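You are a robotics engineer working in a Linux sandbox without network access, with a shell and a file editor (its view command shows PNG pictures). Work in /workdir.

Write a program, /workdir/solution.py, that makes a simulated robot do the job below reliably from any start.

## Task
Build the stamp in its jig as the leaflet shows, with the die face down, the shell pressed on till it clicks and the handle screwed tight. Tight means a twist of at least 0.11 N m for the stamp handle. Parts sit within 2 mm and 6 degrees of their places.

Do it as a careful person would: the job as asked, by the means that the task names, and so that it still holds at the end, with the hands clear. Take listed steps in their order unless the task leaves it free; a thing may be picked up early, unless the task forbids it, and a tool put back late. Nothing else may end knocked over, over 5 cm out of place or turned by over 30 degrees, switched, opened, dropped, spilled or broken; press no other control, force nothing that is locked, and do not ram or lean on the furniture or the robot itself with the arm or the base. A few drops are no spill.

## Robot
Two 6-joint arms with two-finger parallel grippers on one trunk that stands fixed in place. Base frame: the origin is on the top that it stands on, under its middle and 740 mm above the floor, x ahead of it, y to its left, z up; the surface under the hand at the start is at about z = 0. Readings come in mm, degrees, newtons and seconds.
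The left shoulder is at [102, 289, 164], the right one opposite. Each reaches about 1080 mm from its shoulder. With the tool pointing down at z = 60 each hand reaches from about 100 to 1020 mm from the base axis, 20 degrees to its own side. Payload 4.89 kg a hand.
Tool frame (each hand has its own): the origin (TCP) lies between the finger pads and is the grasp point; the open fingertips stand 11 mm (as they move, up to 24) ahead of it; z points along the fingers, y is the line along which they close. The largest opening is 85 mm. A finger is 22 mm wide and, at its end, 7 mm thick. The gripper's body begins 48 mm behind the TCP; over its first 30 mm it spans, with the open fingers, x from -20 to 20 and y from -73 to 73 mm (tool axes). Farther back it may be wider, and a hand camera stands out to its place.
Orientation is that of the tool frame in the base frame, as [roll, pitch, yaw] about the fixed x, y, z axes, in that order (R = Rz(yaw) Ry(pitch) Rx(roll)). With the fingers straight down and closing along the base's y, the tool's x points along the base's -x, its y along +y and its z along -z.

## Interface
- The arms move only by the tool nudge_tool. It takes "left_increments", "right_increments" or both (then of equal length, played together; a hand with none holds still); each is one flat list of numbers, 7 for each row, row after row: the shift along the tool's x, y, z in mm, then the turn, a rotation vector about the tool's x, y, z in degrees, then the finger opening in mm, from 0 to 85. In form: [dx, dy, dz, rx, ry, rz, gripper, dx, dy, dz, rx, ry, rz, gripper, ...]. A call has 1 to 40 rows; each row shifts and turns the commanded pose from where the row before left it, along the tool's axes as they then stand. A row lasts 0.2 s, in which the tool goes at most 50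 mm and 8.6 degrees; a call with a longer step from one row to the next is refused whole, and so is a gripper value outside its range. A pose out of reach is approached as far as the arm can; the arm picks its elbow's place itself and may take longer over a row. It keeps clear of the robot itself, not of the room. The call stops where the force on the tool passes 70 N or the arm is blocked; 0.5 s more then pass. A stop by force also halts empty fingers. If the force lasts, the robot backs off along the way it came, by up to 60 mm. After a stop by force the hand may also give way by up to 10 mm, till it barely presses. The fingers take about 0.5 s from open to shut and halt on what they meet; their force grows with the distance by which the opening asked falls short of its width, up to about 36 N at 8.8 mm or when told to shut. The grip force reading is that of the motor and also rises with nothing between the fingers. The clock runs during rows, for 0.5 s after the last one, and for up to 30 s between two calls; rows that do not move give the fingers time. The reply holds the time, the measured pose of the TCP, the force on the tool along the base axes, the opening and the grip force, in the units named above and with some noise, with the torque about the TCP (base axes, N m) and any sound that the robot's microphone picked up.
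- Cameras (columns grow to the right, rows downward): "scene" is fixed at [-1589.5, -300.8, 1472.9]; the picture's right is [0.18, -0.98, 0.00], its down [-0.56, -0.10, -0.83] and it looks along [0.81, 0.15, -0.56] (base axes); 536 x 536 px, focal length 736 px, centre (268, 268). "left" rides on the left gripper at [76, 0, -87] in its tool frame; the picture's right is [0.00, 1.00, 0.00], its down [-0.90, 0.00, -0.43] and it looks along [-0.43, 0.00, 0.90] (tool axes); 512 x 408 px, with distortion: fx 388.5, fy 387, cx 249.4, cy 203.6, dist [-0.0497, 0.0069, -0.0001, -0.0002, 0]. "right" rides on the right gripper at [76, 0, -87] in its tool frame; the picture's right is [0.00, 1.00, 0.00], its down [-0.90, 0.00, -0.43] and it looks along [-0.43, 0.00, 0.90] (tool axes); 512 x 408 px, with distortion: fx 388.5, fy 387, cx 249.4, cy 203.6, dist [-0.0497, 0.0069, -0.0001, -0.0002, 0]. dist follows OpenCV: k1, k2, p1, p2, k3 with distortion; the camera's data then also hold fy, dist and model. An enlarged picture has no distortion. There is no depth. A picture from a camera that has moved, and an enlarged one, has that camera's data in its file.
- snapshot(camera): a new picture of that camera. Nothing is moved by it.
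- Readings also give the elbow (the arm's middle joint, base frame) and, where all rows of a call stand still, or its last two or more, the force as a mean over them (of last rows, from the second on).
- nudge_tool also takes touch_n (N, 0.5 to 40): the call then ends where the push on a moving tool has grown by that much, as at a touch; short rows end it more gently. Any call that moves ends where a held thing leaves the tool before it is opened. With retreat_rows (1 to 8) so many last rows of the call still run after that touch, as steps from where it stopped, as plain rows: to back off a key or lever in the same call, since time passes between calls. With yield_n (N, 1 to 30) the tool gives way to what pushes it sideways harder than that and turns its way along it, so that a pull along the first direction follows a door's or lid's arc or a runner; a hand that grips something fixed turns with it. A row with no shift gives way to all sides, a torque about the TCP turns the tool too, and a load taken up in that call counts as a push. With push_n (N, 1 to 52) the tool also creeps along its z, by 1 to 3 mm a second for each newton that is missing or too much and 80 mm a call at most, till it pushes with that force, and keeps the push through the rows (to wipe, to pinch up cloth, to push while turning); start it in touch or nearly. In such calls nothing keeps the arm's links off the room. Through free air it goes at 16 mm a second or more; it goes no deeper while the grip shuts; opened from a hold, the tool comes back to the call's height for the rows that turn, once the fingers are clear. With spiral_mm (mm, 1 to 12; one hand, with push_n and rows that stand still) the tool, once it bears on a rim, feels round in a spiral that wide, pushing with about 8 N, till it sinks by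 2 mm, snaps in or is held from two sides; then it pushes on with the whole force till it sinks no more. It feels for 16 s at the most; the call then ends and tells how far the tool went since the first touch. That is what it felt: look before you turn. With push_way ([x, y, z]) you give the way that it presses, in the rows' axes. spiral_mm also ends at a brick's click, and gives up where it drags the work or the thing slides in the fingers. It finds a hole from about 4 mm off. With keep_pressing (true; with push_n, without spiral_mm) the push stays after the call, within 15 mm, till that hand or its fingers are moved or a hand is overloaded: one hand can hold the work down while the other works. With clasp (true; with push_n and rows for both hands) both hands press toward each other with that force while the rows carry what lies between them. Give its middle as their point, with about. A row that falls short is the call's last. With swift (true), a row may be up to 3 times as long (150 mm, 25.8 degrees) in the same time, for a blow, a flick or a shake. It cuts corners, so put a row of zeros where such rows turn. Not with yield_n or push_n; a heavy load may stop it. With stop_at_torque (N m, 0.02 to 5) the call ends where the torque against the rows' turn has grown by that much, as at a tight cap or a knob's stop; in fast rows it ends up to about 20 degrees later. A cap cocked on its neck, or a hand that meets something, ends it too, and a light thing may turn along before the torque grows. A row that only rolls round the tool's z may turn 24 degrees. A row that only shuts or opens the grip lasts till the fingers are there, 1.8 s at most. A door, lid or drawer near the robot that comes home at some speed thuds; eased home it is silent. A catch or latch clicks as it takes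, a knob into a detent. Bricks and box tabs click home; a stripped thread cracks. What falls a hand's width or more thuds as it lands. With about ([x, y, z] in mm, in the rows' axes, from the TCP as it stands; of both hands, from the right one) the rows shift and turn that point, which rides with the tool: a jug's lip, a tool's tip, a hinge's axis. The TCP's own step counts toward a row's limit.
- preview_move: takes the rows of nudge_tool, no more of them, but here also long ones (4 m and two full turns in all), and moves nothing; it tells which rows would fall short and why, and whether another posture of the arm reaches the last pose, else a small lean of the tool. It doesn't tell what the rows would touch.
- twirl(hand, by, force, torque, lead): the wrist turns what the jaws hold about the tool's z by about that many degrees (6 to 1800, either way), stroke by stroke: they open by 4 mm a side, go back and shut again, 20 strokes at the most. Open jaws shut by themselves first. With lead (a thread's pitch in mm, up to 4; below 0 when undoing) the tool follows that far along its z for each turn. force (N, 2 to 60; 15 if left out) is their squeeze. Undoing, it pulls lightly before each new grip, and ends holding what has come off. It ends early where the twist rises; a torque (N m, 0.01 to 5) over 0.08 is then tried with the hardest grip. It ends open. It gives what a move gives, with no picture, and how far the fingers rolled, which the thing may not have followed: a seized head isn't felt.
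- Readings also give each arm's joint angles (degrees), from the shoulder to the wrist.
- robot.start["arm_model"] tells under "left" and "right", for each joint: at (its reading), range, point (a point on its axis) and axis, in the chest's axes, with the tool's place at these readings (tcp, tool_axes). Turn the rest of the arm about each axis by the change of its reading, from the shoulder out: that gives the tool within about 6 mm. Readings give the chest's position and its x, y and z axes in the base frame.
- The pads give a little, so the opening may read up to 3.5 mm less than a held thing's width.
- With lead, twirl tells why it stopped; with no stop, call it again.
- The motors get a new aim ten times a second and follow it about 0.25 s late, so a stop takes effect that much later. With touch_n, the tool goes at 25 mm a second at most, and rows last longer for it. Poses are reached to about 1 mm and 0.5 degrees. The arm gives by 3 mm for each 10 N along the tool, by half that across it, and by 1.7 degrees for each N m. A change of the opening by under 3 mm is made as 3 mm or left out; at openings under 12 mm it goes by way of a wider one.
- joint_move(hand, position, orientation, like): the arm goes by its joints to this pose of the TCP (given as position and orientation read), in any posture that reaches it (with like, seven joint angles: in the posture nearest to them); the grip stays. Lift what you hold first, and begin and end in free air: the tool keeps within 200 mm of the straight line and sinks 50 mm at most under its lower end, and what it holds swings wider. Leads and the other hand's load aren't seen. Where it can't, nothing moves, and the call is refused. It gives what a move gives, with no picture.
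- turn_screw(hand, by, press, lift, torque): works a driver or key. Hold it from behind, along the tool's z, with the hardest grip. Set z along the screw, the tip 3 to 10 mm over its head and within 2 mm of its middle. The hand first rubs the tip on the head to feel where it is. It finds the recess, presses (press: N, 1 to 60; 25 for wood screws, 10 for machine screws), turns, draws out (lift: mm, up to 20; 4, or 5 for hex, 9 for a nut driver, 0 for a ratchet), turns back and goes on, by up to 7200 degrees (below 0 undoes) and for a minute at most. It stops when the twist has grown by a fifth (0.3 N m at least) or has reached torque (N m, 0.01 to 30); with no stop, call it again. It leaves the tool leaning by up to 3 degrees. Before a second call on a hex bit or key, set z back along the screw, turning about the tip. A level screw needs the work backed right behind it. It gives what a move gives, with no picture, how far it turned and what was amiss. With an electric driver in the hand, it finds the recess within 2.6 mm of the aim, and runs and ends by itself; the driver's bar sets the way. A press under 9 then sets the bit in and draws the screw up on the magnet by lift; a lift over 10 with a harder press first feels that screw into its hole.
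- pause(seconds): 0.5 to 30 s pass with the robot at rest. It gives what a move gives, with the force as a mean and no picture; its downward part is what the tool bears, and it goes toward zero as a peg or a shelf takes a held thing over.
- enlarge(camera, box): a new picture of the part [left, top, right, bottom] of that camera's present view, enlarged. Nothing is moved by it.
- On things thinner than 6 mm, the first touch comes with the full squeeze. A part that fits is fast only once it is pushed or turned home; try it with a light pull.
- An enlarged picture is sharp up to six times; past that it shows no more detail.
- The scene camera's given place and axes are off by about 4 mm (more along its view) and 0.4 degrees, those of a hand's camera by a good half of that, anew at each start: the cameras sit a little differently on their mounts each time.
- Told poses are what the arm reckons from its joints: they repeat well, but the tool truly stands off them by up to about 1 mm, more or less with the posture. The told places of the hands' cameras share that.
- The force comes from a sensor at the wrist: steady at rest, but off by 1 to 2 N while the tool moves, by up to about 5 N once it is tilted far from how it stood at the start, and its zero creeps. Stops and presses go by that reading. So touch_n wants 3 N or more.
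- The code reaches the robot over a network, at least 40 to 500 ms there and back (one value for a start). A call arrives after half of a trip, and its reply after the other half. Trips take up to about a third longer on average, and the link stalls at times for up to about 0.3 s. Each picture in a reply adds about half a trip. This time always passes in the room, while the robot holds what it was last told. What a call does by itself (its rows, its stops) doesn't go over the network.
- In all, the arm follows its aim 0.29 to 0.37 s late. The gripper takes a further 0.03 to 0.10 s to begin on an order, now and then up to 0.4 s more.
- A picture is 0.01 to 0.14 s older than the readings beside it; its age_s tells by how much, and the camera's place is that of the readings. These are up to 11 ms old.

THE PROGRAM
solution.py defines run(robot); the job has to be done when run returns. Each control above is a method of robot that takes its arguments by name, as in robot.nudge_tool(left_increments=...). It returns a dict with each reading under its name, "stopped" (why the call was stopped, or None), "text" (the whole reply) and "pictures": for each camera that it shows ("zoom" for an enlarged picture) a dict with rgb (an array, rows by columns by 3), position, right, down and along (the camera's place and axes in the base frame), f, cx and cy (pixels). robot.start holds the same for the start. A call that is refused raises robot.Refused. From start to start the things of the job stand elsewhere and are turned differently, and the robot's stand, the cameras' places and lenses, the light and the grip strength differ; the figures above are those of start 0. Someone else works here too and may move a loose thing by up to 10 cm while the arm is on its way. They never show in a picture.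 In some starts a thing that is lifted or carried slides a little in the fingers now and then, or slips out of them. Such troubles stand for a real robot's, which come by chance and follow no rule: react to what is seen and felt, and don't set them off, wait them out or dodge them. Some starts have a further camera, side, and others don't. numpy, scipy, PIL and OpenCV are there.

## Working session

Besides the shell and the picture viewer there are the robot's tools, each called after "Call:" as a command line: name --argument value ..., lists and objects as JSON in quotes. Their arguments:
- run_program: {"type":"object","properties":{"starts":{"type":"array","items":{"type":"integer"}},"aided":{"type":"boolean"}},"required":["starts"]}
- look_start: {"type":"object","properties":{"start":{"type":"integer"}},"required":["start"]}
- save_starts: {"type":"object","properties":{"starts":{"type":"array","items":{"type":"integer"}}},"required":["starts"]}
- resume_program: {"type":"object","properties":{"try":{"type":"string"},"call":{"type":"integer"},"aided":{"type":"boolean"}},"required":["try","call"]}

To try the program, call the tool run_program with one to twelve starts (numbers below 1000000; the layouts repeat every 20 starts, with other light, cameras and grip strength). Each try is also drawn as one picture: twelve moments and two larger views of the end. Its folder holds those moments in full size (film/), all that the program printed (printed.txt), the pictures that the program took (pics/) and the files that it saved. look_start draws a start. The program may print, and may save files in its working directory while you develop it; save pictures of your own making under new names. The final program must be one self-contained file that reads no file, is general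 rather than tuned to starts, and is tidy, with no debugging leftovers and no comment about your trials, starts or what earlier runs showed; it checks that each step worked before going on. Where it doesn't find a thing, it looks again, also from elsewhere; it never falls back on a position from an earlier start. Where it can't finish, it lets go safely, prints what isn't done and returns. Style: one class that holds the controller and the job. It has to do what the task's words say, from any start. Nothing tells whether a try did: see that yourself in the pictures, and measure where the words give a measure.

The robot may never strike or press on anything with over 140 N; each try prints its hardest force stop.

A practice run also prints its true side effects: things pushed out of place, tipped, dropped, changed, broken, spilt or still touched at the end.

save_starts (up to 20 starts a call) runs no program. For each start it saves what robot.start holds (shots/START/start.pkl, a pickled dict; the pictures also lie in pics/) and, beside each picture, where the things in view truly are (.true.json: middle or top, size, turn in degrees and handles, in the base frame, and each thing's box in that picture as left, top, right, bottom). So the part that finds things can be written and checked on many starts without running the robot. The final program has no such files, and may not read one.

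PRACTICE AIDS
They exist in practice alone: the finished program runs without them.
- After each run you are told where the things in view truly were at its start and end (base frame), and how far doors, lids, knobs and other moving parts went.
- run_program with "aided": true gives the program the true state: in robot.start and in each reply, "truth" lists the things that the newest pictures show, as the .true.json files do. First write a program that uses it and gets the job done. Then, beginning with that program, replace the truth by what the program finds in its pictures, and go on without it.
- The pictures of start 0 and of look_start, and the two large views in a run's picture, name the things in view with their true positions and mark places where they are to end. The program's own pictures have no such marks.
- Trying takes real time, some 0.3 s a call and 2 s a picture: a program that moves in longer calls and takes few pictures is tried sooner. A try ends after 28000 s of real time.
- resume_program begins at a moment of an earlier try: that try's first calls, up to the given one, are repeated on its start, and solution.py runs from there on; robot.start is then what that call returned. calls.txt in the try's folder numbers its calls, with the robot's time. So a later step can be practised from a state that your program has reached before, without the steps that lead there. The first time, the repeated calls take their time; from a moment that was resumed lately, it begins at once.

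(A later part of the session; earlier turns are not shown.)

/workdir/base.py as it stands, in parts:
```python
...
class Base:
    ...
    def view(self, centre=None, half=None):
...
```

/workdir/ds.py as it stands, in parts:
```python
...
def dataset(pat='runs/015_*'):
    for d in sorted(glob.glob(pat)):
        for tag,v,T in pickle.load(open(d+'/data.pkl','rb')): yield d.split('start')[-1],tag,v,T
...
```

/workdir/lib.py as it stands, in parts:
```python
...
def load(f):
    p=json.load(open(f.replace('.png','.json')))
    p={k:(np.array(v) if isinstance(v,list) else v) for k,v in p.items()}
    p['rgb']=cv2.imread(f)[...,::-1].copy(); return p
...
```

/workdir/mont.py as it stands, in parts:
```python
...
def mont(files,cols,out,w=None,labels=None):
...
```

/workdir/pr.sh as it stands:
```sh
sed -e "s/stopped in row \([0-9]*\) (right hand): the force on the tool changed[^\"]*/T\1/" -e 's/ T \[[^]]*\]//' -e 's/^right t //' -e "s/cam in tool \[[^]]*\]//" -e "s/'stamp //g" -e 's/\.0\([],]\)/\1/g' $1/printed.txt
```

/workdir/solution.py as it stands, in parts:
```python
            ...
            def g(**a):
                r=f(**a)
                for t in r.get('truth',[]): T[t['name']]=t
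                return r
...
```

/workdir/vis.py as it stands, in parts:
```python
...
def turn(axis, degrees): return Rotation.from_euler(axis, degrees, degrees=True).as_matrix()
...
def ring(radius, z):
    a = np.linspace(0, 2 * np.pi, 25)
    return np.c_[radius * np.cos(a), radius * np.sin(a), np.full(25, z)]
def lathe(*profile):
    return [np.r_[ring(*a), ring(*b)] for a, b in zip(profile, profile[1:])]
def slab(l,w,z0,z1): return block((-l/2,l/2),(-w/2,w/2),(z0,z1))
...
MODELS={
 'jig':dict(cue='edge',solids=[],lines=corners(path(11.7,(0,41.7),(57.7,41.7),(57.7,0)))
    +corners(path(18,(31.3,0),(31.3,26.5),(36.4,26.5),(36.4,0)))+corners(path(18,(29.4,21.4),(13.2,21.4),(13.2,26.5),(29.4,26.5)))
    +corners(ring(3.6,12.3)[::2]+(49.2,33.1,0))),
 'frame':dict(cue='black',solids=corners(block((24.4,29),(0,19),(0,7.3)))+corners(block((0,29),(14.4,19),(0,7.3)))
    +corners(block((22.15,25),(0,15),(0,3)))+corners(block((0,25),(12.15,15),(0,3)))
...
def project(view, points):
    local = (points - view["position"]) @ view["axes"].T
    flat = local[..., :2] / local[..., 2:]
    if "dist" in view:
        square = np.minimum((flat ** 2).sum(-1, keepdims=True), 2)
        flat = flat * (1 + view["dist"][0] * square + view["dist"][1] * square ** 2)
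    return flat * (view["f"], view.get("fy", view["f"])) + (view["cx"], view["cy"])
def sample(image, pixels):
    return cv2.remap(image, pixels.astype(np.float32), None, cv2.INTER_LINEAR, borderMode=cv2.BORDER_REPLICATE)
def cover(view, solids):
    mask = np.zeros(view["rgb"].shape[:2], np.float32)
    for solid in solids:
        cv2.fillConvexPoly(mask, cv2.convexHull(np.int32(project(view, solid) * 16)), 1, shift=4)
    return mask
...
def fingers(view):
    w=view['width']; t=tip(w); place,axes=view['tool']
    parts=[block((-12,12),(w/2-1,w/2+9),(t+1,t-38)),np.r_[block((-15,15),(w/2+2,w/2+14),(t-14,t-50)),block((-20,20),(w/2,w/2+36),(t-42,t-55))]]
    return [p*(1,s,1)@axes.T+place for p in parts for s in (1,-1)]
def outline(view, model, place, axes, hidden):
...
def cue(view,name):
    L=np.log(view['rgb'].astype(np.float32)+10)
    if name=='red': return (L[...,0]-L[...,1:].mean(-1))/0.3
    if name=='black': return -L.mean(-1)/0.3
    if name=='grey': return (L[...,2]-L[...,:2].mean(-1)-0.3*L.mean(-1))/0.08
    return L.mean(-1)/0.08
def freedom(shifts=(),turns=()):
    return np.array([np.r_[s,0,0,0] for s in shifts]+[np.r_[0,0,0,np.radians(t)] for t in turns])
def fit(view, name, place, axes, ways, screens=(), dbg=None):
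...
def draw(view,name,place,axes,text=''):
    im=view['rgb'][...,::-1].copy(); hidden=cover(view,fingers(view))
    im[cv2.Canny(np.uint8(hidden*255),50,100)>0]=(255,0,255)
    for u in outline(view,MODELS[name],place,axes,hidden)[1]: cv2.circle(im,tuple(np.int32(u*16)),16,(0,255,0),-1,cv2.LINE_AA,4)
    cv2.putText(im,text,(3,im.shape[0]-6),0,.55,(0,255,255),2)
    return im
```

View /workdir/pics/m1.png

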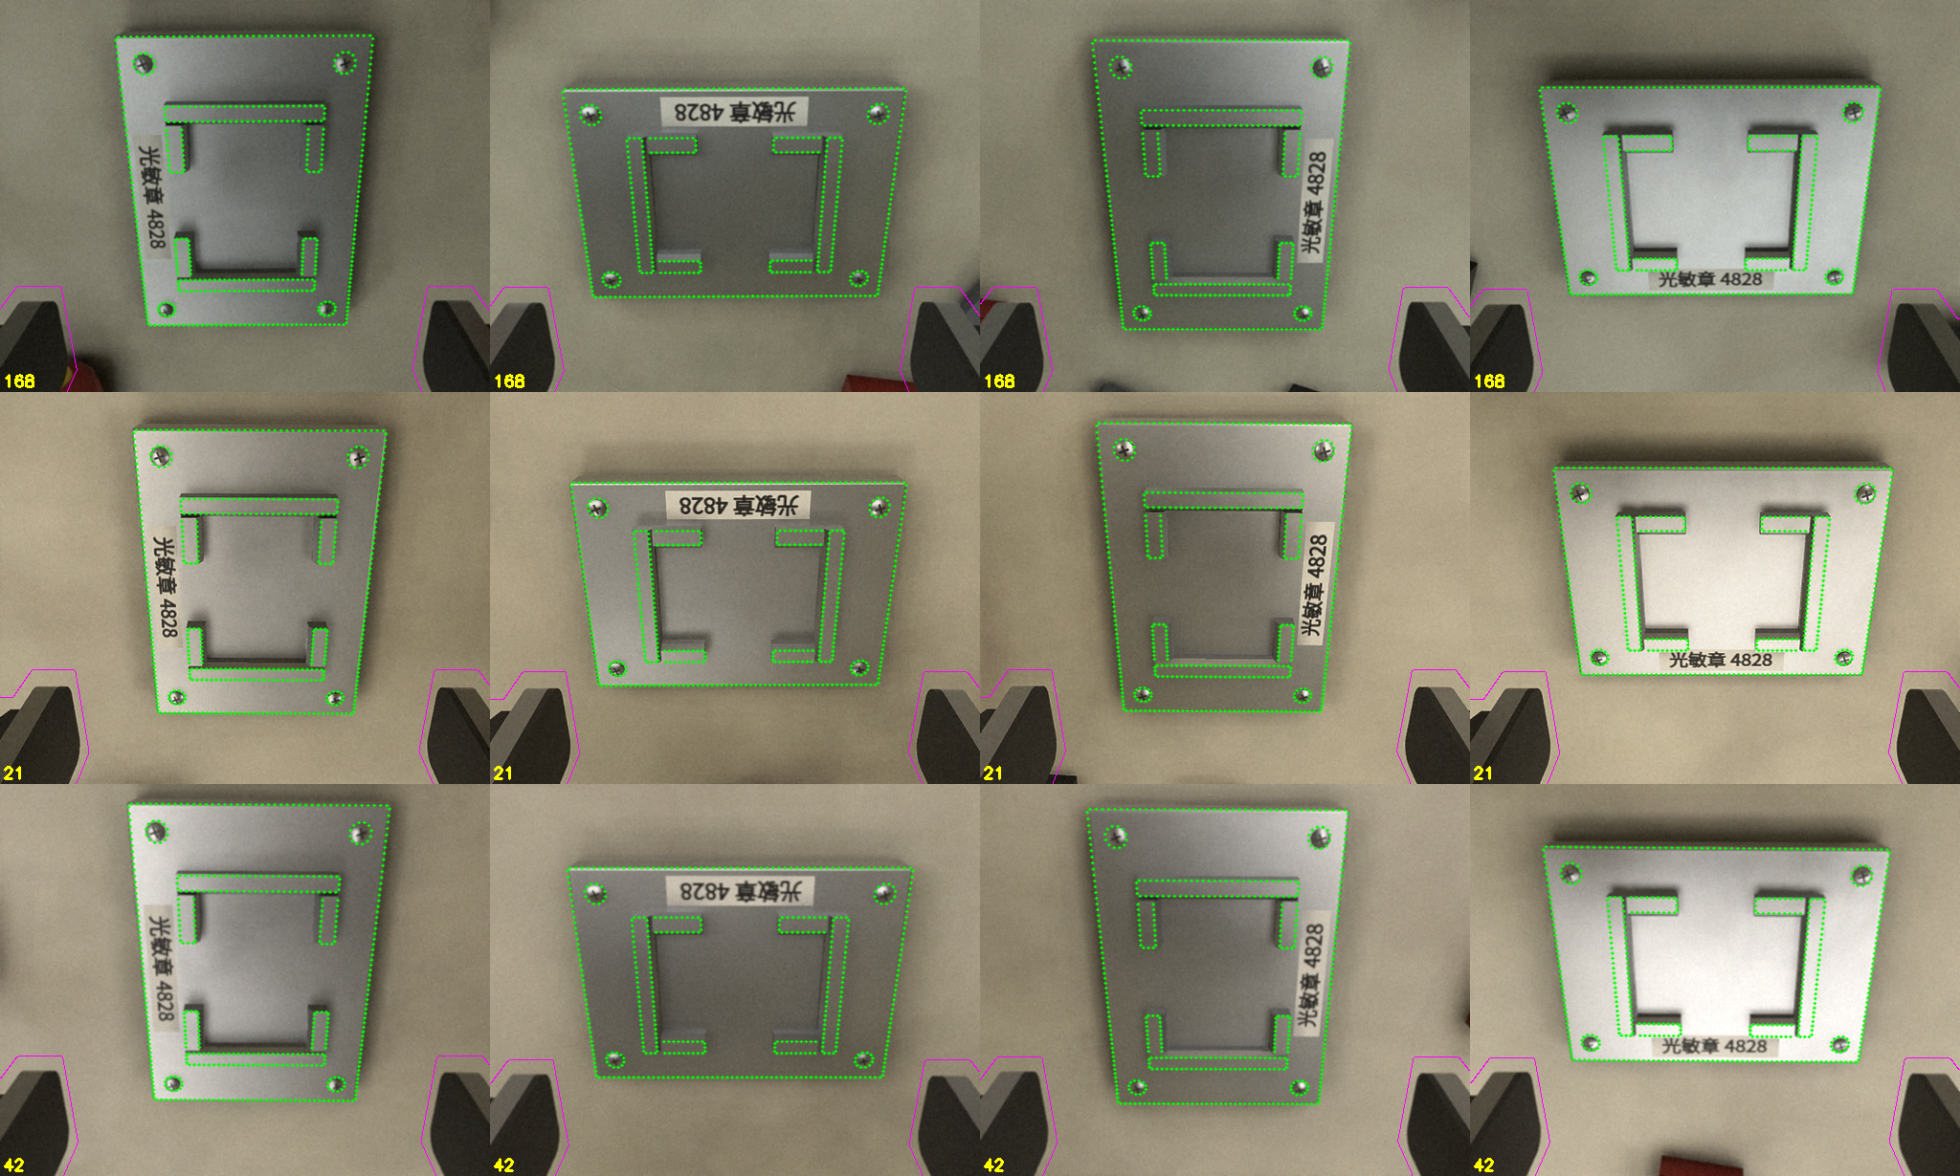

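```bash
cd /workdir && cat >> vis.py <<'E'
MODELS['lying']=dict(cue='red',solids=[(s-(0,0,43))@turn('y',85).T+(0,0,15.3) for s in MODELS['handle']['solids']],lines=[])
E
cat > t2.py <<'E'
from vis import *; from ds import *; import time,sys
np.set_printoptions(precision=2,suppress=True,linewidth=200)
D=list(dataset()); CAL=pickle.load(open('cal.pkl','rb')); ims=[]
for name in('frame','die','felt','shell','handle'):
  out=[]
  for s,t,v,T in D:
    if name not in t: continue
    J,e=CAL[s]; w=dict(v,position=v['position']+v['tool'][1]@e); off=J-np.round(J/10)*10
    P=np.array(T[t]['centre'])*[1,1,0]+off; yaw=T[t]['yaw']; m=name
    if s=='147' and name=='frame': continue
    if name=='handle':
        m='lying'
        c=[(fit(w,m,P+turn('z',a)@X*15,turn('z',a),freedom([X*6,Y*6],[Z*20])),a) for a in range(0,360,30)]
        (p,Q,q),a=max(c,key=lambda c:c[0][2]); yaw=np.degrees(np.arctan2(Q[1,0],Q[0,0])); P=P+Q@X*15
    p,Q,q=fit(w,m,P+[4,-3,0],turn('z',yaw+6),freedom([X*10,Y*10],[Z*15]))
    p2,Q2,q2=fit(w,m,p,Q,freedom([X*3,Y*3,Z*5],[Z*2]))
    out.append(np.r_[((p-P)@v['tool'][1])[:2],(np.degrees(np.arctan2(Q[1,0],Q[0,0]))-yaw+180)%360-180,q,p2[2],q2])
    if len(out)<=4: ims.append(draw(w,m,p,Q,s))
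  out=np.array(out); print(name); print(out.T); print('mean',out.mean(0),'sd',out.std(0))
mont(ims,4,'pics/m1.png',490)
E
python t2.py
```

```text
frame
[[ 0.66 -0.08  0.07 -0.05 -0.06 -0.44  0.13  0.77 -0.23]
 [ 0.19 -0.07 -0.38 -0.3  -0.18 -0.16  0.43 -0.22  0.55]
 [-0.11  0.33  0.12 -0.22  0.04 -0.08 -0.04  0.28  0.04]
 [ 0.94  0.92  0.85  0.92  0.82  0.91  0.87  0.81  0.88]
 [-0.12  0.15 -0.11 -0.12  0.56 -0.43 -0.73  0.77  0.03]
 [ 0.95  0.94  0.86  0.94  0.87  0.93  0.91  0.87  0.9 ]]
mean [ 0.09 -0.02  0.04  0.88 -0.    0.91] sd [0.37 0.31 0.17 0.04 0.43 0.03]
die
[[ 0.86  0.21  0.32 -0.04  0.19  0.69 -0.28 -0.45  0.2   0.39]
 [-0.17 -0.35  0.04  0.13 -0.25 -0.62 -0.18  0.09  0.74 -0.35]
 [ 0.24  0.43 -0.41  0.46  0.26 -0.05  0.38 -0.67  0.36  0.21]
 [ 0.93  0.95  0.96  0.95  0.94  0.93  0.95  0.91  0.96  0.96]
 [-0.75 -0.12 -0.75 -0.76 -0.79 -0.51 -0.78 -1.13 -0.32 -0.58]
 [ 0.97  0.97  0.98  0.98  0.98  0.97  0.97  0.96  0.98  0.98]]
mean [ 0.21 -0.09  0.12  0.95 -0.65  0.97] sd [0.38 0.35 0.36 0.02 0.27 0.01]
felt
[[-0.02 -0.36 -0.39 -0.   -0.54 -0.21  0.22 -0.54  0.23 -0.46]
 [ 0.52  0.31 -0.42 -0.92  0.49  0.37 -0.54 -0.05  0.25  0.89]
 [ 0.43 -0.28  0.03  0.53  0.23 -0.38  0.25 -0.04 -0.04 -0.02]
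 [ 0.94  0.89  0.83  0.82  0.87  0.87  0.87  0.89  0.91  0.85]
 [-1.14 -0.93 -1.76 -1.75 -1.35 -1.2  -1.3  -1.58 -0.79 -1.39]
 [ 0.97  0.94  0.96  0.95  0.95  0.94  0.95  0.97  0.95  0.94]]
mean [-0.21  0.09  0.07  0.87 -1.32  0.95] sd [0.28 0.53 0.28 0.03 0.31 0.01]
shell
[[ 0.47  0.17 -0.04 -0.19  0.06 -0.37  0.08  0.06  0.42  0.05]
 [-0.04  0.44  0.47  0.33  0.14 -0.2   0.13  0.08  0.44  0.55]
 [-0.87 -0.26 -0.69  0.13 -0.06 -0.2  -0.34  0.52  0.11  0.21]
 [ 0.59  0.6   0.56  0.56  0.58  0.64  0.57  0.54  0.63  0.56]
 [-3.   -2.84 -3.59 -3.71 -3.12 -2.26 -3.6  -3.99 -2.67 -3.55]
 [ 0.82  0.81  0.81  0.83  0.79  0.81  0.83  0.8   0.81  0.83]]
mean [ 0.07  0.23 -0.14  0.58 -3.23  0.81] sd [0.24 0.24 0.4  0.03 0.52 0.01]
handle
[[-0.17 -0.45  0.61  0.13  0.07 -0.38 -0.68  0.23 -0.25]
 [-0.64  0.62 -0.35  0.83  0.29  0.6  -0.32  0.33 -0.04]
 [-0.03 -0.07  0.    0.   -0.07 -0.14  0.01  0.01 -0.03]
 [ 0.81  0.78  0.81  0.83  0.79  0.68  0.7   0.82  0.81]
 [-0.12  0.95 -0.67 -0.69  0.47  1.48  0.28 -0.54 -0.66]
 [ 0.82  0.8   0.84  0.83  0.79  0.75  0.72  0.84  0.84]]
mean [-0.1   0.15 -0.03  0.78  0.06  0.8 ] sd [0.37 0.48 0.05 0.05 0.75 0.04]
```

View /workdir/pics/m1.png

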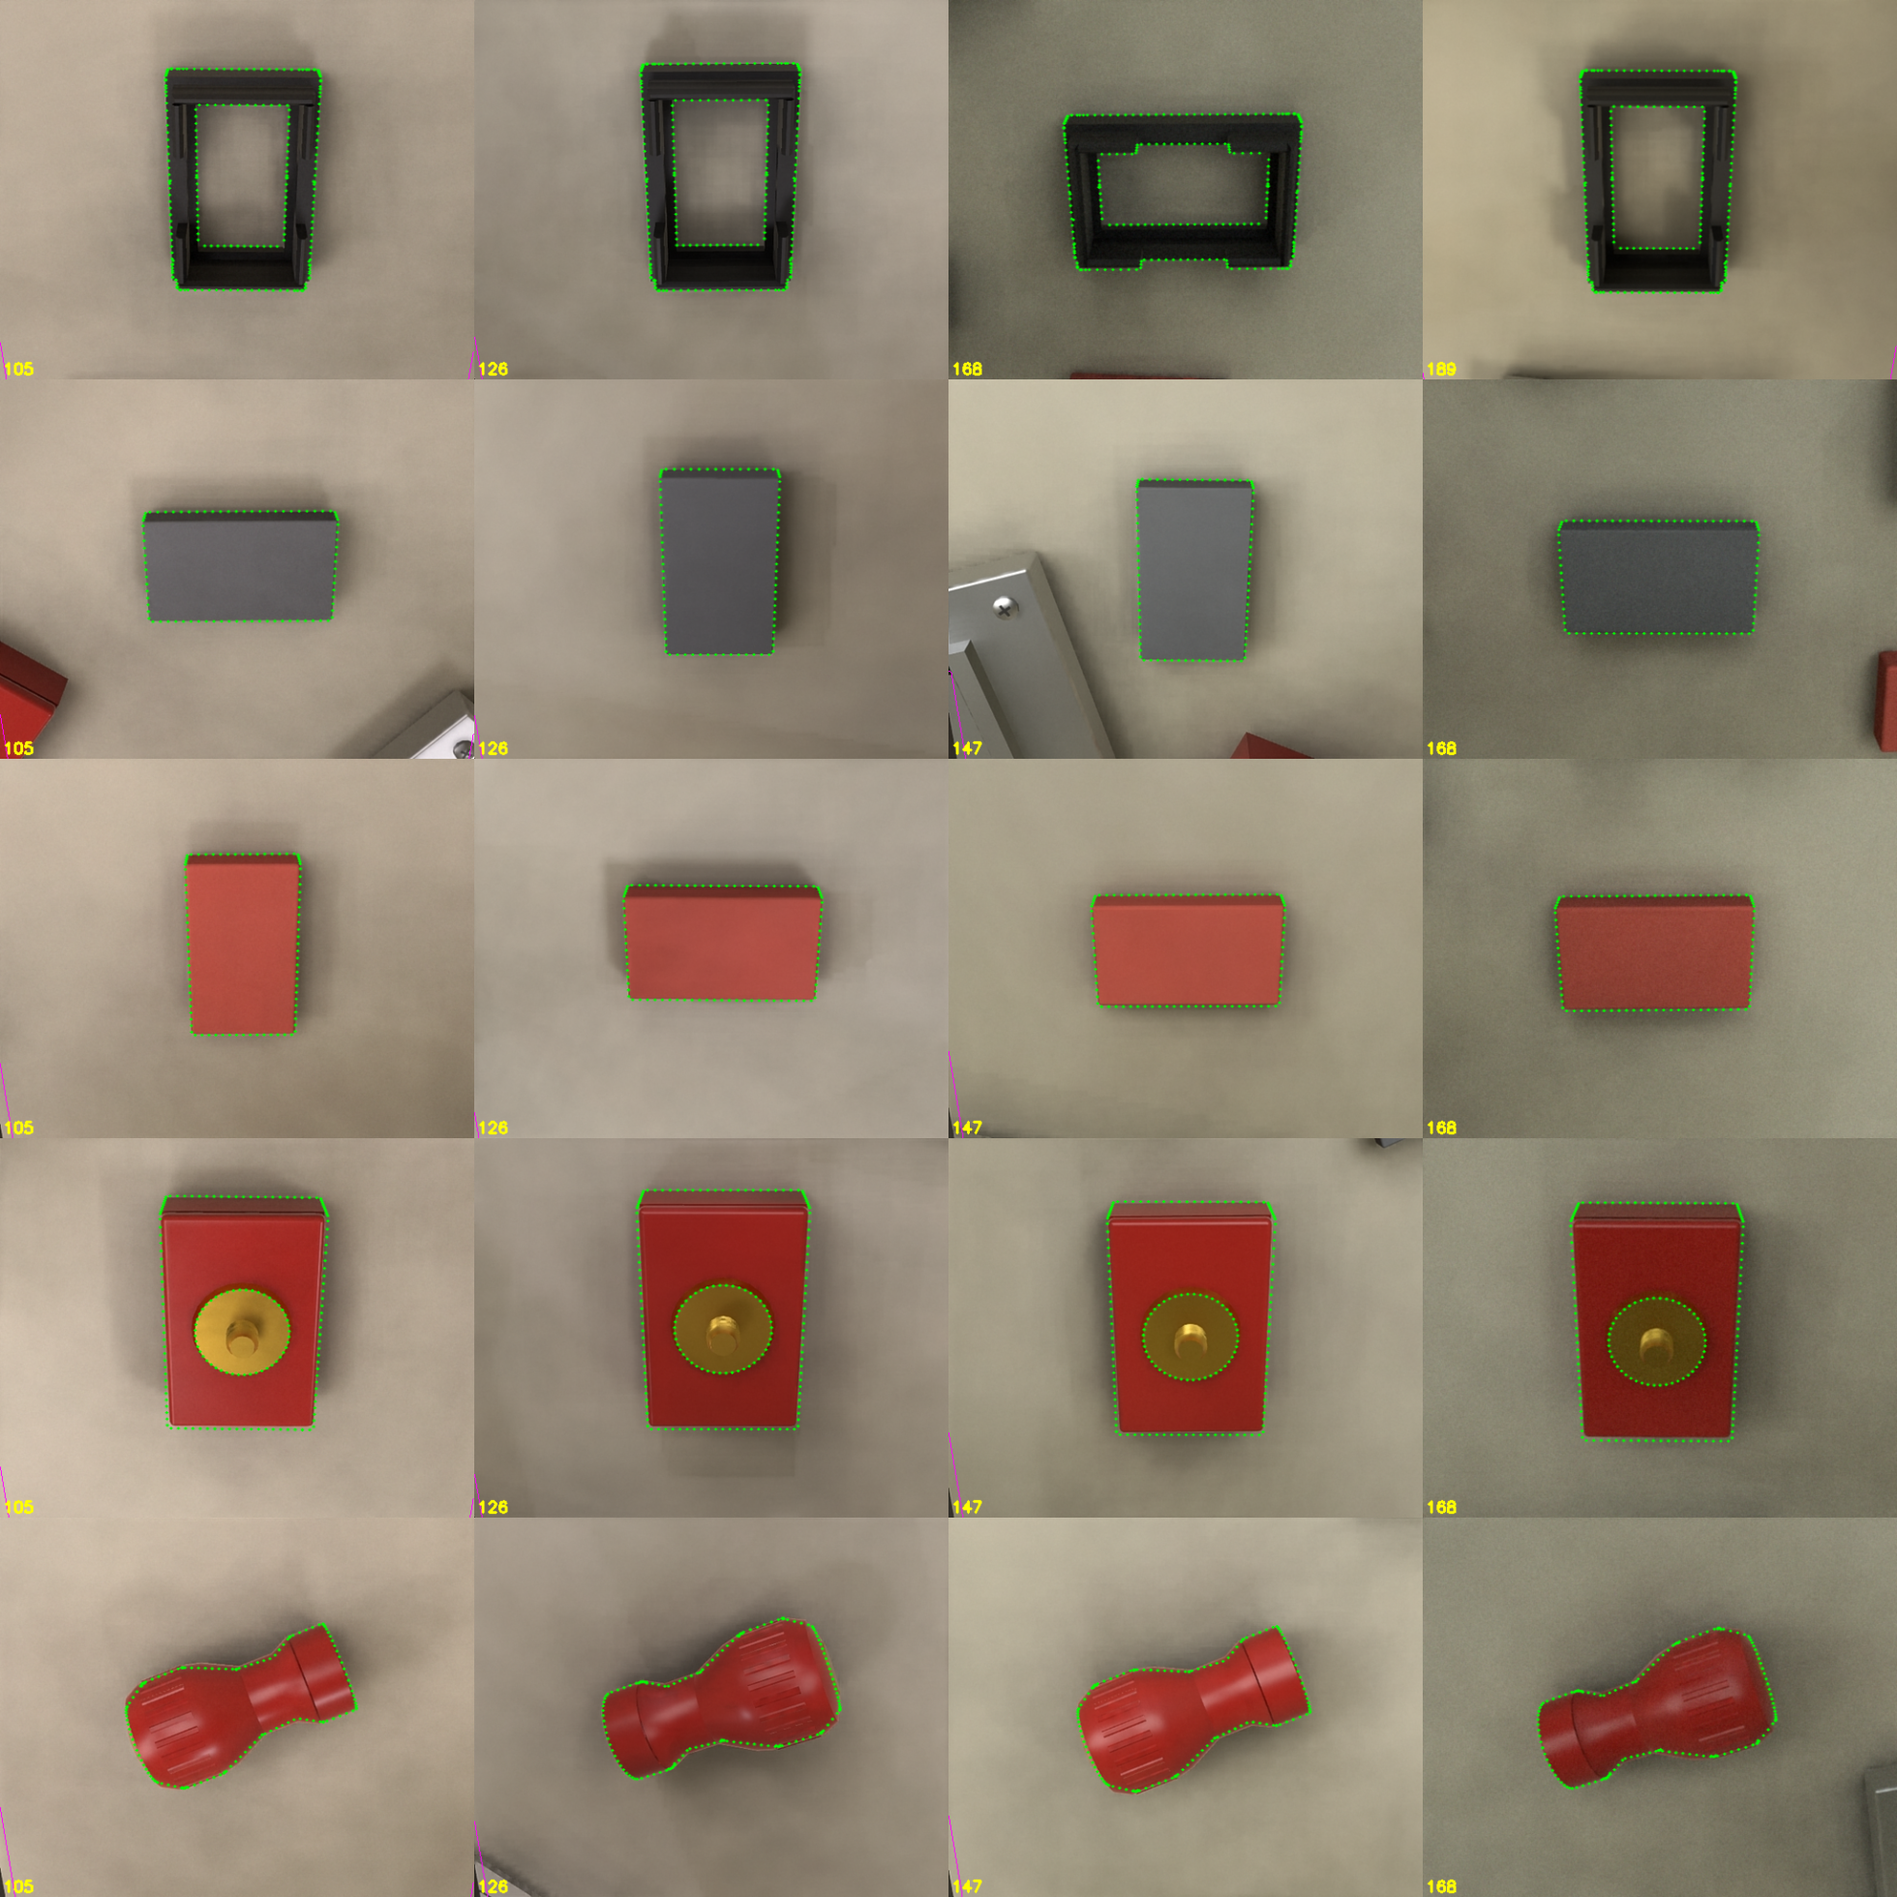

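```bash
cd /workdir && cat > t3.py <<'E'
from vis import *; from ds import *; import vis
from scipy.optimize import least_squares
np.set_printoptions(precision=2,suppress=True,linewidth=200)
D=list(dataset()); CAL=pickle.load(open('cal.pkl','rb'))
def lying(prof,tilt,h): return [(s-(0,0,43))@turn('y',tilt).T+(0,0,h) for s in lathe(*prof)]
B={
 'die':([48,28,3,10],lambda a:dict(cue='grey',solids=[slab(*a)],lines=[]),[1,1,1,0]),
 'felt':([47.6,27.6,0.3,8.7],lambda a:dict(cue='red',solids=[slab(*a)],lines=[]),[1,1,1,1]),
 'shell':([60,40,14.5,59,39,17.5,12,19.7],lambda a:dict(cue='red',solids=[np.r_[slab(a[0],a[1],0,a[2]),slab(a[3],a[4],0,a[5])]],lines=[ring(a[6],a[7])]),[0,0,1,1,1,0,1,1]),
 'lying':([12,12,9,9,15,9.3,24,14,35,15.5,46,14,52,11,55,15.3],lambda a:dict(cue='red',solids=lying([(a[0],0)]+list(zip(a[1:15:2],a[2:15:2])),85,a[15]),lines=[]),[1]*16),
}
for name,(a,make,free) in B.items():
    a=np.array(a,float); free=np.array(free,bool); MODELS[name]=make(a); S=[]
    for s,t,v,T in D:
        if name.replace('lying','handle') not in t: continue
        J,e=CAL[s]; w=dict(v,position=v['position']+v['tool'][1]@e); off=J-np.round(J/10)*10
        P=np.array(T[t]['centre'])*[1,1,0]+off; yaw=T[t]['yaw']
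        if name=='lying':
            p,Q,q=max([fit(w,name,P+turn('z',b)@X*15,turn('z',b),freedom([X*6,Y*6],[Z*25])) for b in range(0,360,45)],key=lambda c:c[2])
        else: p,Q,q=fit(w,name,P,turn('z',yaw),freedom([X*4,Y*4],[Z*4]))
        S.append([w,p,Q,P])
    for it in range(3):
        E=[];sc=[]
        for k in S:
            d={}; k[1],k[2],q=fit(k[0],name,k[1],k[2],freedom([X,Y],[Z]),dbg=d); sc.append(q)
            r=int(2*1.3*d['scale']); st=d['step'][:,d['span']-r:d['span']+r+1]; o=(st.argmax(1)-r)/2; ok=st.max(1)>.6
            E.append((d['pixels']+o[:,None]*d['normals'])[ok])
        def res(x):
            b=a.copy(); b[free]=x[:free.sum()]; m=make(b); out=[]
            for i,(k,e) in enumerate(zip(S,E)):
                sh=x[free.sum()+2*i:][:2]
                _,px,n,_=outline(k[0],m,k[1]+[*sh,0],k[2],np.zeros((410,512),np.float32))
                j=((e[:,None]-px)**2).sum(-1).argmin(1); out.append(((e-px[j])*n[j]).sum(1)/4)
            return np.r_[np.concatenate(out),0.4*(b-a)]
        x=np.r_[a[free],np.zeros(2*len(S))]
        r0=res(x); Jm=np.array([(res(x+0.1*d)-res(x-0.1*d))/0.2 for d in np.eye(len(x))[:free.sum()]]+[None]*0).T
        cols=[]
        for ax in range(2):
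            d=np.zeros(len(x)); d[free.sum()+ax::2]=0.1; g=(res(x+d)-res(x-d))/0.2; i0=0
            for e in E: c=np.zeros(len(g)); c[i0:i0+len(e)]=g[i0:i0+len(e)]; cols.append(c); i0+=len(e)
        Jm=np.clip(np.c_[Jm,np.array(cols).T],-1.5,1.5); wt=1/np.sqrt(1+(r0/.3)**2)
        a[free]-=np.linalg.lstsq(Jm*wt[:,None],r0*wt,rcond=None)[0][:free.sum()]; MODELS[name]=make(a)
        print(name,np.mean(sc).round(3),r0.std().round(3),a,'bias',np.mean([((k[1]-k[3])@k[0]['tool'][1])[:2] for k in S],0))
E
time python t3.py
```

```text
die 0.951 0.129 [47.9  27.96  3.64 10.  ] bias [ 0.23 -0.09]
die 0.976 0.115 [47.88 27.96  3.69 10.  ] bias [ 0.36 -0.09]
die 0.976 0.116 [47.89 27.96  3.68 10.  ] bias [ 0.37 -0.09]
felt 0.934 0.116 [47.84 27.77  0.37  8.66] bias [-0.14  0.09]
felt 0.973 0.109 [47.91 27.81  0.39  8.61] bias [-0.17  0.09]
felt 0.976 0.108 [47.94 27.84  0.38  8.56] bias [-0.18  0.09]
shell 0.824 0.188 [60.   40.   13.71 58.43 37.49 17.5  12.11 19.12] bias [0.13 0.2 ]
shell 0.919 0.159 [60.   40.   13.63 57.52 37.31 17.5  12.13 18.9 ] bias [-0.07  0.19]
shell 0.945 0.144 [60.   40.   13.6  57.41 37.33 17.5  12.14 18.9 ] bias [-0.18  0.19]
lying 0.845 0.322 [11.8  11.91  9.02  9.15 15.05  9.34 24.01 14.38 34.83 15.49 46.02 13.98 52.04 11.14 54.9  15.31] bias [-1.65  0.74]
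lying 0.884 0.27 [11.76 11.88  9.08  9.17 15.03  9.33 23.99 14.43 34.81 15.49 46.02 14.   51.98 11.1  54.88 15.39] bias [-1.66  0.72]
lying 0.885 0.273 [11.76 11.88  9.11  9.19 14.96  9.32 23.98 14.46 34.82 15.52 46.05 13.95 52.05 11.27 54.81 15.34] bias [-1.63  0.72]
real	0m29.349s
user	0m44.878s
sys	0m2.594s
```

```bash
cd /workdir && cat >> vis.py <<'E'
MODELS['die']['solids']=[slab(47.9,27.9,3.2,9.7)]
MODELS['felt']['solids']=[slab(47.9,27.8,.4,8.7)]
MODELS['shell'].update(solids=[np.r_[slab(60,40,0,13.7),slab(57.8,37.6,0,17.5)]],lines=[ring(12.1,19)])
MODELS['handle']['solids']=lathe((11.8,0),(11.9,9),(9.2,15),(9.3,24),(14.5,35),(15.5,46),(14,52),(11.2,55))
MODELS['lying']['solids']=[(s-(0,0,43))@turn('y',85).T+(0,0,15.3) for s in MODELS['handle']['solids']]
def spot(view,name,count=3):
    model=MODELS[name]; solids=model['solids'] or [slab(116,84,0,12)]
    height=np.vstack(solids)[:,2].max()/2
    if name=='jig':
        L=np.log(view['rgb'].astype(np.float32)+10); image=(L[...,2]-L[...,:2].mean(-1))/0.04
    else: image=cue(view,model['cue'])
    small=cv2.resize(image,None,fx=1/12,fy=1/12,interpolation=cv2.INTER_AREA)
    from scipy.ndimage import median_filter
    image=image-cv2.resize(median_filter(small,15),image.shape[::-1])
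    image=np.clip(cv2.GaussianBlur(image,(0,0),1),0,3 if name=='frame' else 2)
    hidden=cover(view,fingers(view)); hidden[[0,-1]]=1; hidden[:,[0,-1]]=1
    cells=np.stack(np.meshgrid(np.arange(-60,660,3.),np.arange(-480,480,3.),[height],indexing='ij'),-1)[:,:,0]
    pixels=project(view,cells)
    known=1-sample(hidden,pixels); plan=sample(image,pixels)*known
    yaws=np.arange(0,360 if name=='lying' else 180,10); scores=[]
    above=dict(position=Z*3000,axes=np.array([Y,X,-Z]),f=1000,cx=27,cy=27,rgb=np.zeros((55,55)))
    for yaw in yaws:
        inside=cover(above,[s@turn('z',yaw).T for s in solids]); around=cv2.dilate(inside,np.ones((7,7)))-inside
        scores.append(cv2.filter2D(plan,-1,inside/inside.sum())-cv2.filter2D(plan+1-known,-1,around/around.sum()))
    best,which=np.max(scores,0),np.argmax(scores,0); found=[]
    for _ in range(count):
        cell=np.unravel_index(best.argmax(),best.shape); s=best[cell]
        if s<0.5: break
        found.append((*fit(view,name,cells[cell]*(1,1,0),turn('z',yaws[which[cell]]),freedom([X*7,Y*7],[Z*12])),s))
        best[np.linalg.norm(cells-cells[cell],axis=-1)<40]=0
    return found
E
cat > t4.py <<'E'
from vis import *; from ds import *; import time
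np.set_printoptions(precision=2,suppress=True,linewidth=200)
D=list(dataset()); CAL=pickle.load(open('cal.pkl','rb'))
for name in ('jig','frame','die','felt','shell','lying'):
    print(name); t0=time.time()
    for s in CAL:
        T=[T for n,t,v,T in D if n==s and t=='jig'][0]
        P=CAL[s][0] if name=='jig' else np.array([t['centre'] for k,t in T.items() if name.replace('lying','handle') in k][0])*[1,1,0]
        good=[];bad=[]
        for n,t,v,_ in D:
            if n!=s or t!='survey': continue
            for p,Q,q,c in spot(v,name):
                d=np.linalg.norm(p-P-(Q@X*15 if name=='lying' else 0))
                (good if d<10 else bad).append((round(q,2),round(float(c),1),int(d)) if d<10 else (round(q,2),round(float(c),1),int(p[0]),int(p[1])))
        print(' ',s,sorted(good)[::-1],'| bad',sorted(bad)[::-1][:2])
    print((time.time()-t0)/50)
E
python t4.py
```

```text
jig
  105 [(0.71, 1.6, 1), (0.7, 1.7, 0), (0.66, 1.8, 3), (0.65, 1.8, 2), (0.62, 1.8, 2)] | bad [(0.35, 0.8, 289, 41), (0.35, 0.8, 204, 480)]
  126 [(0.75, 1.8, 3), (0.75, 1.7, 3), (0.74, 1.8, 3), (0.73, 1.8, 2), (0.73, 1.8, 1)] | bad [(0.36, 0.8, 288, 32), (0.34, 0.8, 287, 42)]
  147 [(0.7, 1.6, 1), (0.68, 1.7, 2), (0.66, 1.8, 2)] | bad [(0.37, 0.7, 345, 74), (0.36, 0.8, 340, 162)]
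  168 [(0.69, 1.6, 1), (0.68, 1.0, 1), (0.65, 1.7, 2), (0.59, 1.6, 6)] | bad [(0.45, 0.8, 206, 481), (0.43, 0.6, 325, -47)]
  189 [(0.74, 1.7, 2), (0.74, 0.8, 3), (0.7, 0.9, 2), (0.69, 1.8, 2), (0.67, 1.8, 2)] | bad [(0.44, 1.0, 584, 190), (0.37, 1.1, 585, -122)]
  21 [(0.71, 1.9, 3), (0.69, 1.8, 3), (0.67, 0.7, 2), (0.64, 1.0, 3), (0.62, 1.5, 1)] | bad [(0.46, 0.6, 600, -58), (0.45, 0.8, 338, 37)]
  210 [(0.77, 1.8, 0), (0.75, 1.5, 1), (0.7, 1.6, 0)] | bad [(0.64, 1.1, 340, -89), (0.51, 0.6, 340, -143)]
  42 [(0.67, 1.8, 2), (0.64, 1.5, 3), (0.63, 0.8, 2), (0.62, 1.7, 4)] | bad [(0.44, 0.9, 322, -1), (0.39, 0.8, 336, 33)]
  63 [(0.78, 1.8, 5), (0.77, 1.6, 6), (0.73, 1.8, 5), (0.71, 1.8, 5), (0.63, 1.4, 2)] | bad [(0.43, 0.6, 478, 114), (0.38, 0.9, 237, -10)]
  84 [(0.72, 1.2, 2), (0.66, 1.8, 2), (0.66, 1.8, 2), (0.64, 1.1, 4)] | bad [(0.49, 0.5, 324, 46), (0.38, 0.8, 338, 87)]
2.096019959449768
frame
  105 [(0.85, 1.9, 1), (0.84, 1.9, 0)] | bad [(0.47, 0.8, 570, -227), (0.4, 0.9, 146, -43)]
  126 [(0.92, 2.0, 2), (0.88, 1.9, 1), (0.85, 2.0, 2)] | bad [(0.5, 0.9, 546, -210), (0.47, 1.4, 389, -55)]
  147 [(0.9, 1.9, 2), (0.88, 1.9, 4), (0.87, 2.0, 1), (0.87, 1.8, 2), (0.86, 1.5, 4)] | bad [(0.5, 1.4, 407, 210), (0.45, 1.4, 406, 209)]
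  168 [(0.91, 2.1, 0), (0.9, 2.0, 1), (0.89, 2.1, 1), (0.89, 1.9, 2), (0.88, 2.0, 0)] | bad [(0.6, 1.2, 662, 7), (0.52, 1.4, 467, 17)]
  189 [(0.89, 1.4, 3), (0.87, 1.9, 2), (0.85, 1.9, 3), (0.85, 1.9, 2)] | bad [(0.56, 1.4, 370, -154), (0.51, 1.4, 371, -154)]
  21 [(0.91, 2.1, 1), (0.9, 1.7, 1), (0.88, 1.9, 2), (0.87, 1.9, 1)] | bad [(0.48, 1.4, 273, -135), (0.44, 1.3, 270, -134)]
  210 [(0.89, 2.0, 1), (0.87, 2.1, 1), (0.85, 2.1, 1)] | bad [(0.37, 0.7, 390, -272), (0.36, 0.8, 227, -190)]
  42 [(0.91, 2.0, 1), (0.89, 1.9, 2)] | bad [(0.4, 1.3, 200, 15), (0.4, 0.9, 200, 11)]
  63 [(0.97, 2.0, 6), (0.94, 1.9, 6), (0.91, 2.0, 6)] | bad [(0.55, 0.6, 42, -115), (0.47, 0.8, 518, -195)]
  84 [(0.9, 2.1, 1), (0.88, 2.1, 2), (0.87, 2.0, 3), (0.86, 2.0, 1), (0.85, 2.0, 1)] | bad [(0.56, 0.9, 620, -120), (0.48, 0.8, 221, -88)]
1.633859634399414
die
  105 [(0.99, 1.6, 3), (0.99, 1.6, 0), (0.99, 1.3, 3), (0.99, 1.3, 0), (0.98, 1.6, 1)] | bad [(0.67, 1.2, 572, -91), (0.55, 0.7, 577, 99)]
  126 [(0.98, 1.4, 3), (0.93, 1.3, 2)] | bad [(0.73, 1.2, 556, -72), (0.69, 1.2, 570, -172)]
  147 [(0.99, 1.1, 0), (0.98, 1.4, 2), (0.98, 1.4, 1)] | bad [(0.63, 1.0, 279, -86), (0.55, 0.9, 322, 54)]
  168 [(0.97, 1.4, 0), (0.94, 1.4, 0), (0.92, 1.3, 1), (0.9, 1.4, 0)] | bad [(0.55, 1.1, 277, 85), (0.54, 1.2, 613, -204)]
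  189 [(1.0, 1.6, 2), (0.99, 1.6, 1), (0.99, 1.5, 0), (0.97, 1.6, 3), (0.97, 1.6, 3)] | bad [(0.67, 0.9, 329, 108), (0.62, 1.1, 611, -152)]
  21 [(0.98, 1.4, 3), (0.98, 1.4, 2), (0.98, 1.4, 2)] | bad [(0.64, 1.1, 601, -70), (0.61, 0.9, 653, -64)]
  210 [(0.99, 1.3, 1), (0.98, 1.2, 2), (0.95, 1.2, 0)] | bad [(0.58, 1.1, 325, -232), (0.56, 1.0, 308, -207)]
  42 [(0.91, 1.6, 1), (0.9, 1.5, 1), (0.88, 1.5, 3)] | bad [(0.57, 1.1, 599, -211), (0.56, 1.1, 375, -187)]
  63 [(0.97, 1.3, 5), (0.94, 1.3, 5), (0.93, 1.3, 4)] | bad [(0.72, 1.1, 502, -226), (0.67, 1.2, 534, -156)]
  84 [(0.99, 1.6, 3), (0.99, 1.6, 1), (0.95, 1.3, 1), (0.69, 1.0, 5)] | bad [(0.62, 1.1, 603, -159), (0.61, 1.1, 597, -85)]
1.2249865674972533
felt
  105 [(0.98, 1.6, 1), (0.97, 1.7, 2), (0.97, 1.7, 1)] | bad [(0.8, 1.5, 589, -113), (0.74, 1.4, 621, 70)]
  126 [(0.99, 1.7, 2), (0.99, 1.7, 2), (0.96, 1.7, 3)] | bad [(0.8, 1.5, 571, -94), (0.78, 1.4, 617, 86)]
  147 [(0.99, 1.3, 1)] | bad [(0.74, 1.3, 640, 161), (0.7, 1.2, 646, 48)]
  168 [(0.98, 1.7, 1), (0.97, 1.6, 1), (0.96, 1.7, 2)] | bad [(0.77, 0.7, 477, 17), (0.71, 1.3, 636, -231)]
  189 [(0.95, 1.7, 3), (0.95, 1.7, 2), (0.94, 1.7, 2)] | bad [(0.81, 1.3, 641, 2), (0.72, 1.2, 652, 188)]
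  21 [(0.99, 1.7, 2), (0.99, 1.7, 2), (0.99, 1.5, 2), (0.56, 1.0, 8)] | bad [(0.9, 1.4, 628, 277), (0.6, 1.4, 465, 27)]
  210 [(0.99, 1.6, 1), (0.98, 1.7, 0), (0.96, 1.7, 1)] | bad [(0.72, 1.4, 601, -194), (0.56, 1.4, 397, -272)]
  42 [(0.97, 1.7, 2), (0.97, 1.7, 1), (0.97, 1.7, 1)] | bad [(0.78, 1.4, 634, -123), (0.66, 1.3, 628, 58)]
  63 [(0.99, 1.7, 6), (0.99, 1.7, 6)] | bad [(0.77, 1.5, 524, 104), (0.76, 1.3, 510, -187)]
  84 [(0.99, 1.7, 1), (0.97, 1.7, 1), (0.96, 1.7, 2)] | bad [(0.84, 1.5, 621, -3), (0.8, 1.4, 616, 183)]
1.0831798601150513
shell
  105 [(0.88, 1.5, 2), (0.87, 1.6, 0), (0.87, 1.1, 1)] | bad [(0.38, 1.2, 604, 80), (0.36, 1.5, 571, -231)]
  126 [(0.93, 1.7, 3), (0.93, 1.5, 1), (0.91, 0.9, 3), (0.89, 1.7, 1)] | bad [(0.35, 1.6, 547, -212), (0.34, 1.1, 126, 75)]
  147 [(0.87, 1.8, 2), (0.85, 1.8, 2)] | bad [(0.65, 1.2, 654, 157), (0.61, 1.4, 661, 52)]
  168 [(0.89, 1.7, 1), (0.83, 1.4, 2)] | bad [(0.65, 1.1, 662, 3), (0.63, 0.9, 662, -50)]
  189 [(0.87, 1.7, 2), (0.83, 1.7, 1)] | bad [(0.66, 1.2, 656, -2), (0.47, 1.5, 633, -111)]
  21 [(0.93, 1.7, 2), (0.93, 1.7, 2), (0.92, 1.7, 2)] | bad [(0.47, 1.2, 634, 33), (0.37, 1.6, 612, -26)]
  210 [(0.9, 1.6, 1), (0.84, 1.3, 1), (0.8, 1.6, 0)] | bad [(0.44, 1.2, 616, -199), (0.37, 1.2, 586, -11)]
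  42 [(0.89, 1.7, 3), (0.87, 1.6, 3), (0.85, 1.6, 3), (0.77, 1.6, 4), (0.73, 1.3, 2)] | bad [(0.48, 1.5, 633, -244), (0.43, 1.3, 624, 60)]
  63 [] | bad [(0.37, 1.5, 510, -200), (0.35, 1.2, 61, -263)]
  84 [(0.93, 1.7, 1), (0.92, 1.7, 2), (0.88, 1.7, 2), (0.83, 1.3, 1), (0.26, 1.0, 8)] | bad [(0.39, 1.6, 622, -123), (0.36, 1.2, 607, 192)]
1.122471628189087
lying
  105 [(0.86, 1.7, 1), (0.85, 1.7, 1), (0.85, 1.5, 3), (0.5, 1.1, 6), (0.45, 1.0, 5)] | bad [(0.53, 1.4, 322, 149), (0.49, 1.4, 342, 139)]
  126 [(0.94, 1.7, 2), (0.92, 1.6, 1)] | bad [(0.62, 1.3, 374, -66), (0.53, 1.5, 141, 91)]
  147 [(0.9, 1.4, 2), (0.88, 1.7, 1), (0.87, 1.6, 1), (0.85, 1.7, 2), (0.48, 1.1, 3), (0.46, 1.1, 4), (0.46, 1.1, 3)] | bad [(0.51, 1.1, 639, 38), (0.48, 1.2, 397, 194)]
  168 [(0.87, 1.7, 0), (0.86, 1.7, 1), (0.86, 1.7, 0), (0.49, 1.1, 4)] | bad [(0.76, 0.8, 451, 26), (0.52, 1.4, 334, 137)]
  189 [(0.87, 1.7, 1), (0.85, 1.6, 2), (0.84, 1.7, 0), (0.83, 1.7, 2), (0.83, 1.6, 1), (0.49, 1.1, 4), (0.44, 1.0, 3), (0.41, 1.1, 2), (0.4, 1.1, 2)] | bad [(0.55, 1.2, 375, -170), (0.55, 1.2, 352, -148)]
  21 [(0.88, 1.7, 2), (0.86, 1.6, 3)] | bad [(0.53, 1.4, 342, 150), (0.5, 1.2, 343, 147)]
  210 [(0.88, 1.6, 1), (0.86, 1.7, 1), (0.39, 1.0, 8)] | bad [(0.53, 1.4, 231, 220), (0.48, 1.4, 232, 219)]
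  42 [(0.87, 1.7, 3), (0.87, 1.7, 2), (0.86, 1.7, 3), (0.55, 1.2, 5), (0.52, 1.1, 2)] | bad [(0.53, 1.4, 298, 181), (0.51, 1.4, 298, 185)]
  63 [(0.95, 1.6, 7), (0.93, 1.6, 6)] | bad [(0.58, 1.3, 517, -73), (0.52, 1.3, 512, -210)]
  84 [(0.9, 1.6, 2), (0.87, 1.6, 2), (0.86, 1.7, 1), (0.49, 1.1, 0)] | bad [(0.5, 1.2, 217, -74), (0.48, 1.4, 191, 210)]
2.2274091482162475
```

```bash
cd /workdir && bash pr.sh runs/010_start0 | cut -c1-520; echo; grep -v "cam in" runs/009_start0/printed.txt | tail -9 | cut -c1-560
```

```text
0.16
287.2 [289.5, 49.4, 98.2] [-179.1, -0.5, -121.1] F [1.3, 0.1, -0.1] w 43.7 0.0 STOP ['fingers rolled: 318.0', 'strokes: 5', 'stopped: the twist at the wrist rose to the torque asked for']
[('stopped', 'the twist at the wrist rose to the torque asked for'), ('time', 287.2), ('fingers rolled', 318.0), ('strokes', 5), ('pictures', {})]
0.16
298.7 [289.6, 49.3, 98.5] [-179.2, -0.5, -128.3] F [1.4, -0.3, 0] w 42.8 0.1 STOP ['fingers rolled: 1.0', 'strokes: 2', 'stopped: the twist at the wrist rose to the torque asked for']
[('stopped', 'the twist at the wrist rose to the torque asked for'), ('time', 298.7), ('fingers rolled', 1.0), ('strokes', 2), ('pictures', {})]
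0.16
308.5 [289.4, 49.1, 98.9] [-179.3, -0.5, -131.2] F [1.2, -0.4, -0.1] w 29.1 35.9 STOP ['fingers rolled: 1.0', 'strokes: 2', 'stopped: it has come off its thread and is still held']
[('stopped', 'it has come off its thread and is still held'), ('time', 308.5), ('fingers rolled', 1.0), ('strokes', 2), ('pictures', {})]
0.22
320.0 [289.5, 49, 99] [-179.4, -0.7, -138.5] F [1.8, 0.3, -0.4] w 43.1 0.0 STOP ['fingers rolled: 1.0', 'strokes: 2', 'stopped: the twist at the wrist rose to the torque asked for']
[('stopped', 'the twist at the wrist rose to the torque asked for'), ('time', 320.0), ('fingers rolled', 1.0), ('strokes', 2), ('pictures', {})]
0.3
330.1 [289.4, 49.2, 99.6] [-179.6, -0.7, -142.6] F [1.9, 0.4, 0.3] w 29.7 35.5 STOP ['fingers rolled: 1.0', 'strokes: 2', 'stopped: it has come off its thread and is still held']
[('stopped', 'it has come off its thread and is still held'), ('time', 330.1), ('fingers rolled', 1.0), ('strokes', 2), ('pictures', {})]
0.45
341.7 [289.6, 49.2, 99.6] [-179.9, -0.7, -158.2] F [1.1, 0.3, -0.8] w 44.5 0.1 STOP ['heard: pop', 'fingers rolled: 14.0', 'strokes: 2', 'stopped: the twist at the wrist rose to the torque asked for']
[('stopped', 'the twist at the wrist rose to the torque asked for'), ('time', 341.7), ('heard', 'pop'), ('fingers rolled', 14.0), ('strokes', 2), ('pictures', {})]
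0.7
378.4 [291.5, 49.5, 99.4] [179.7, -0.5, -141] F [1.3, -0.6, -0.4] w 44.0 0.0 STOP ['fingers rolled: 146.0', 'strokes: 5', 'stopped: it turns too hard, or the strokes slip, at about 0.65 N m']
[('stopped', 'it turns too hard, or the strokes slip, at about 0.65 N m'), ('time', 378.4), ('fingers rolled', 146.0), ('strokes', 5), ('pictures', {})]
    [(frame', [290, 50, 20], -91, 0), ('ink felt', [224, 147, 5], -166, 0), (shell', [290, 50, 33], 89, 0), (handle', [290, 50, 66], -79, 0)]

right t 153.8 [331.2, -88.4, 125.0] [-179.9, 0.0, -179.9] F [1.0, 0.1, -0.6] T [-0.01, 0.13, 0.0] w 29.7 35.7  
right t 156.0 [291.2, 49.8, 114.8] [179.8, 0.0, 180.0] F [1.2, -0.6, -0.6] T [0.06, 0.15, -0.02] w 29.7 34.6  
right t 157.5 [291.3, 48.9, 115.0] [179.8, 0.0, 180.0] F [1.6, 0.4, -0.6] T [-0.06, 0.22, -0.01] w 29.7 35.7  
right t 160.2 [290.6, 48.6, 101.9] [179.8, 0.1, 180.0] F [1.7, -0.5, 0.7] T [0.04, 0.21, 0.01] w 29.7 35.2 STOP ["stopped in row 9 (right hand): the force on the tool changed by as much as was asked; the commanded pose now lies on the row's line, as far along as the tool got"]
right t 162.0 [290.7, 48.7, 101.8] [179.9, 0.1, 180.0] F [1.5, -0.3, 2.6] T [-0.02, 0.21, 0.01] w 29.7 34.8  
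right t 163.6 [291.2, 49.3, 101.6] [-179.8, 0.0, 180.0] F [0.0, -1.3, 8.3] T [-0.08, 0.2, -0.01] w 29.7 35.7  
right t 192.7 [291.1, 49.7, 101.0] [-179.4, 0.1, -179.5] F [1.1, -0.3, 0.3] T [0.04, 0.16, 0.0] w 44.0 0.1  ['fingers rolled: 360.0', 'strokes: 4']
right t 222.1 [291.0, 50.1, 100.2] [-179.3, 0.3, -179.9] F [1.5, 0.5, 0.3] T [-0.09, 0.19, -0.01] w 44.0 0.1  ['fingers rolled: 360.0', 'strokes: 4']
right t 251.2 [290.1, 49.7, 100.7] [-179.0, 0.8, 179.8] F [0.7, 0.0, -0.3] T [0.0, 0.07, -0.01] w 44.0 0.1  ['fingers rolled: 360.0', 'strokes: 4']
```

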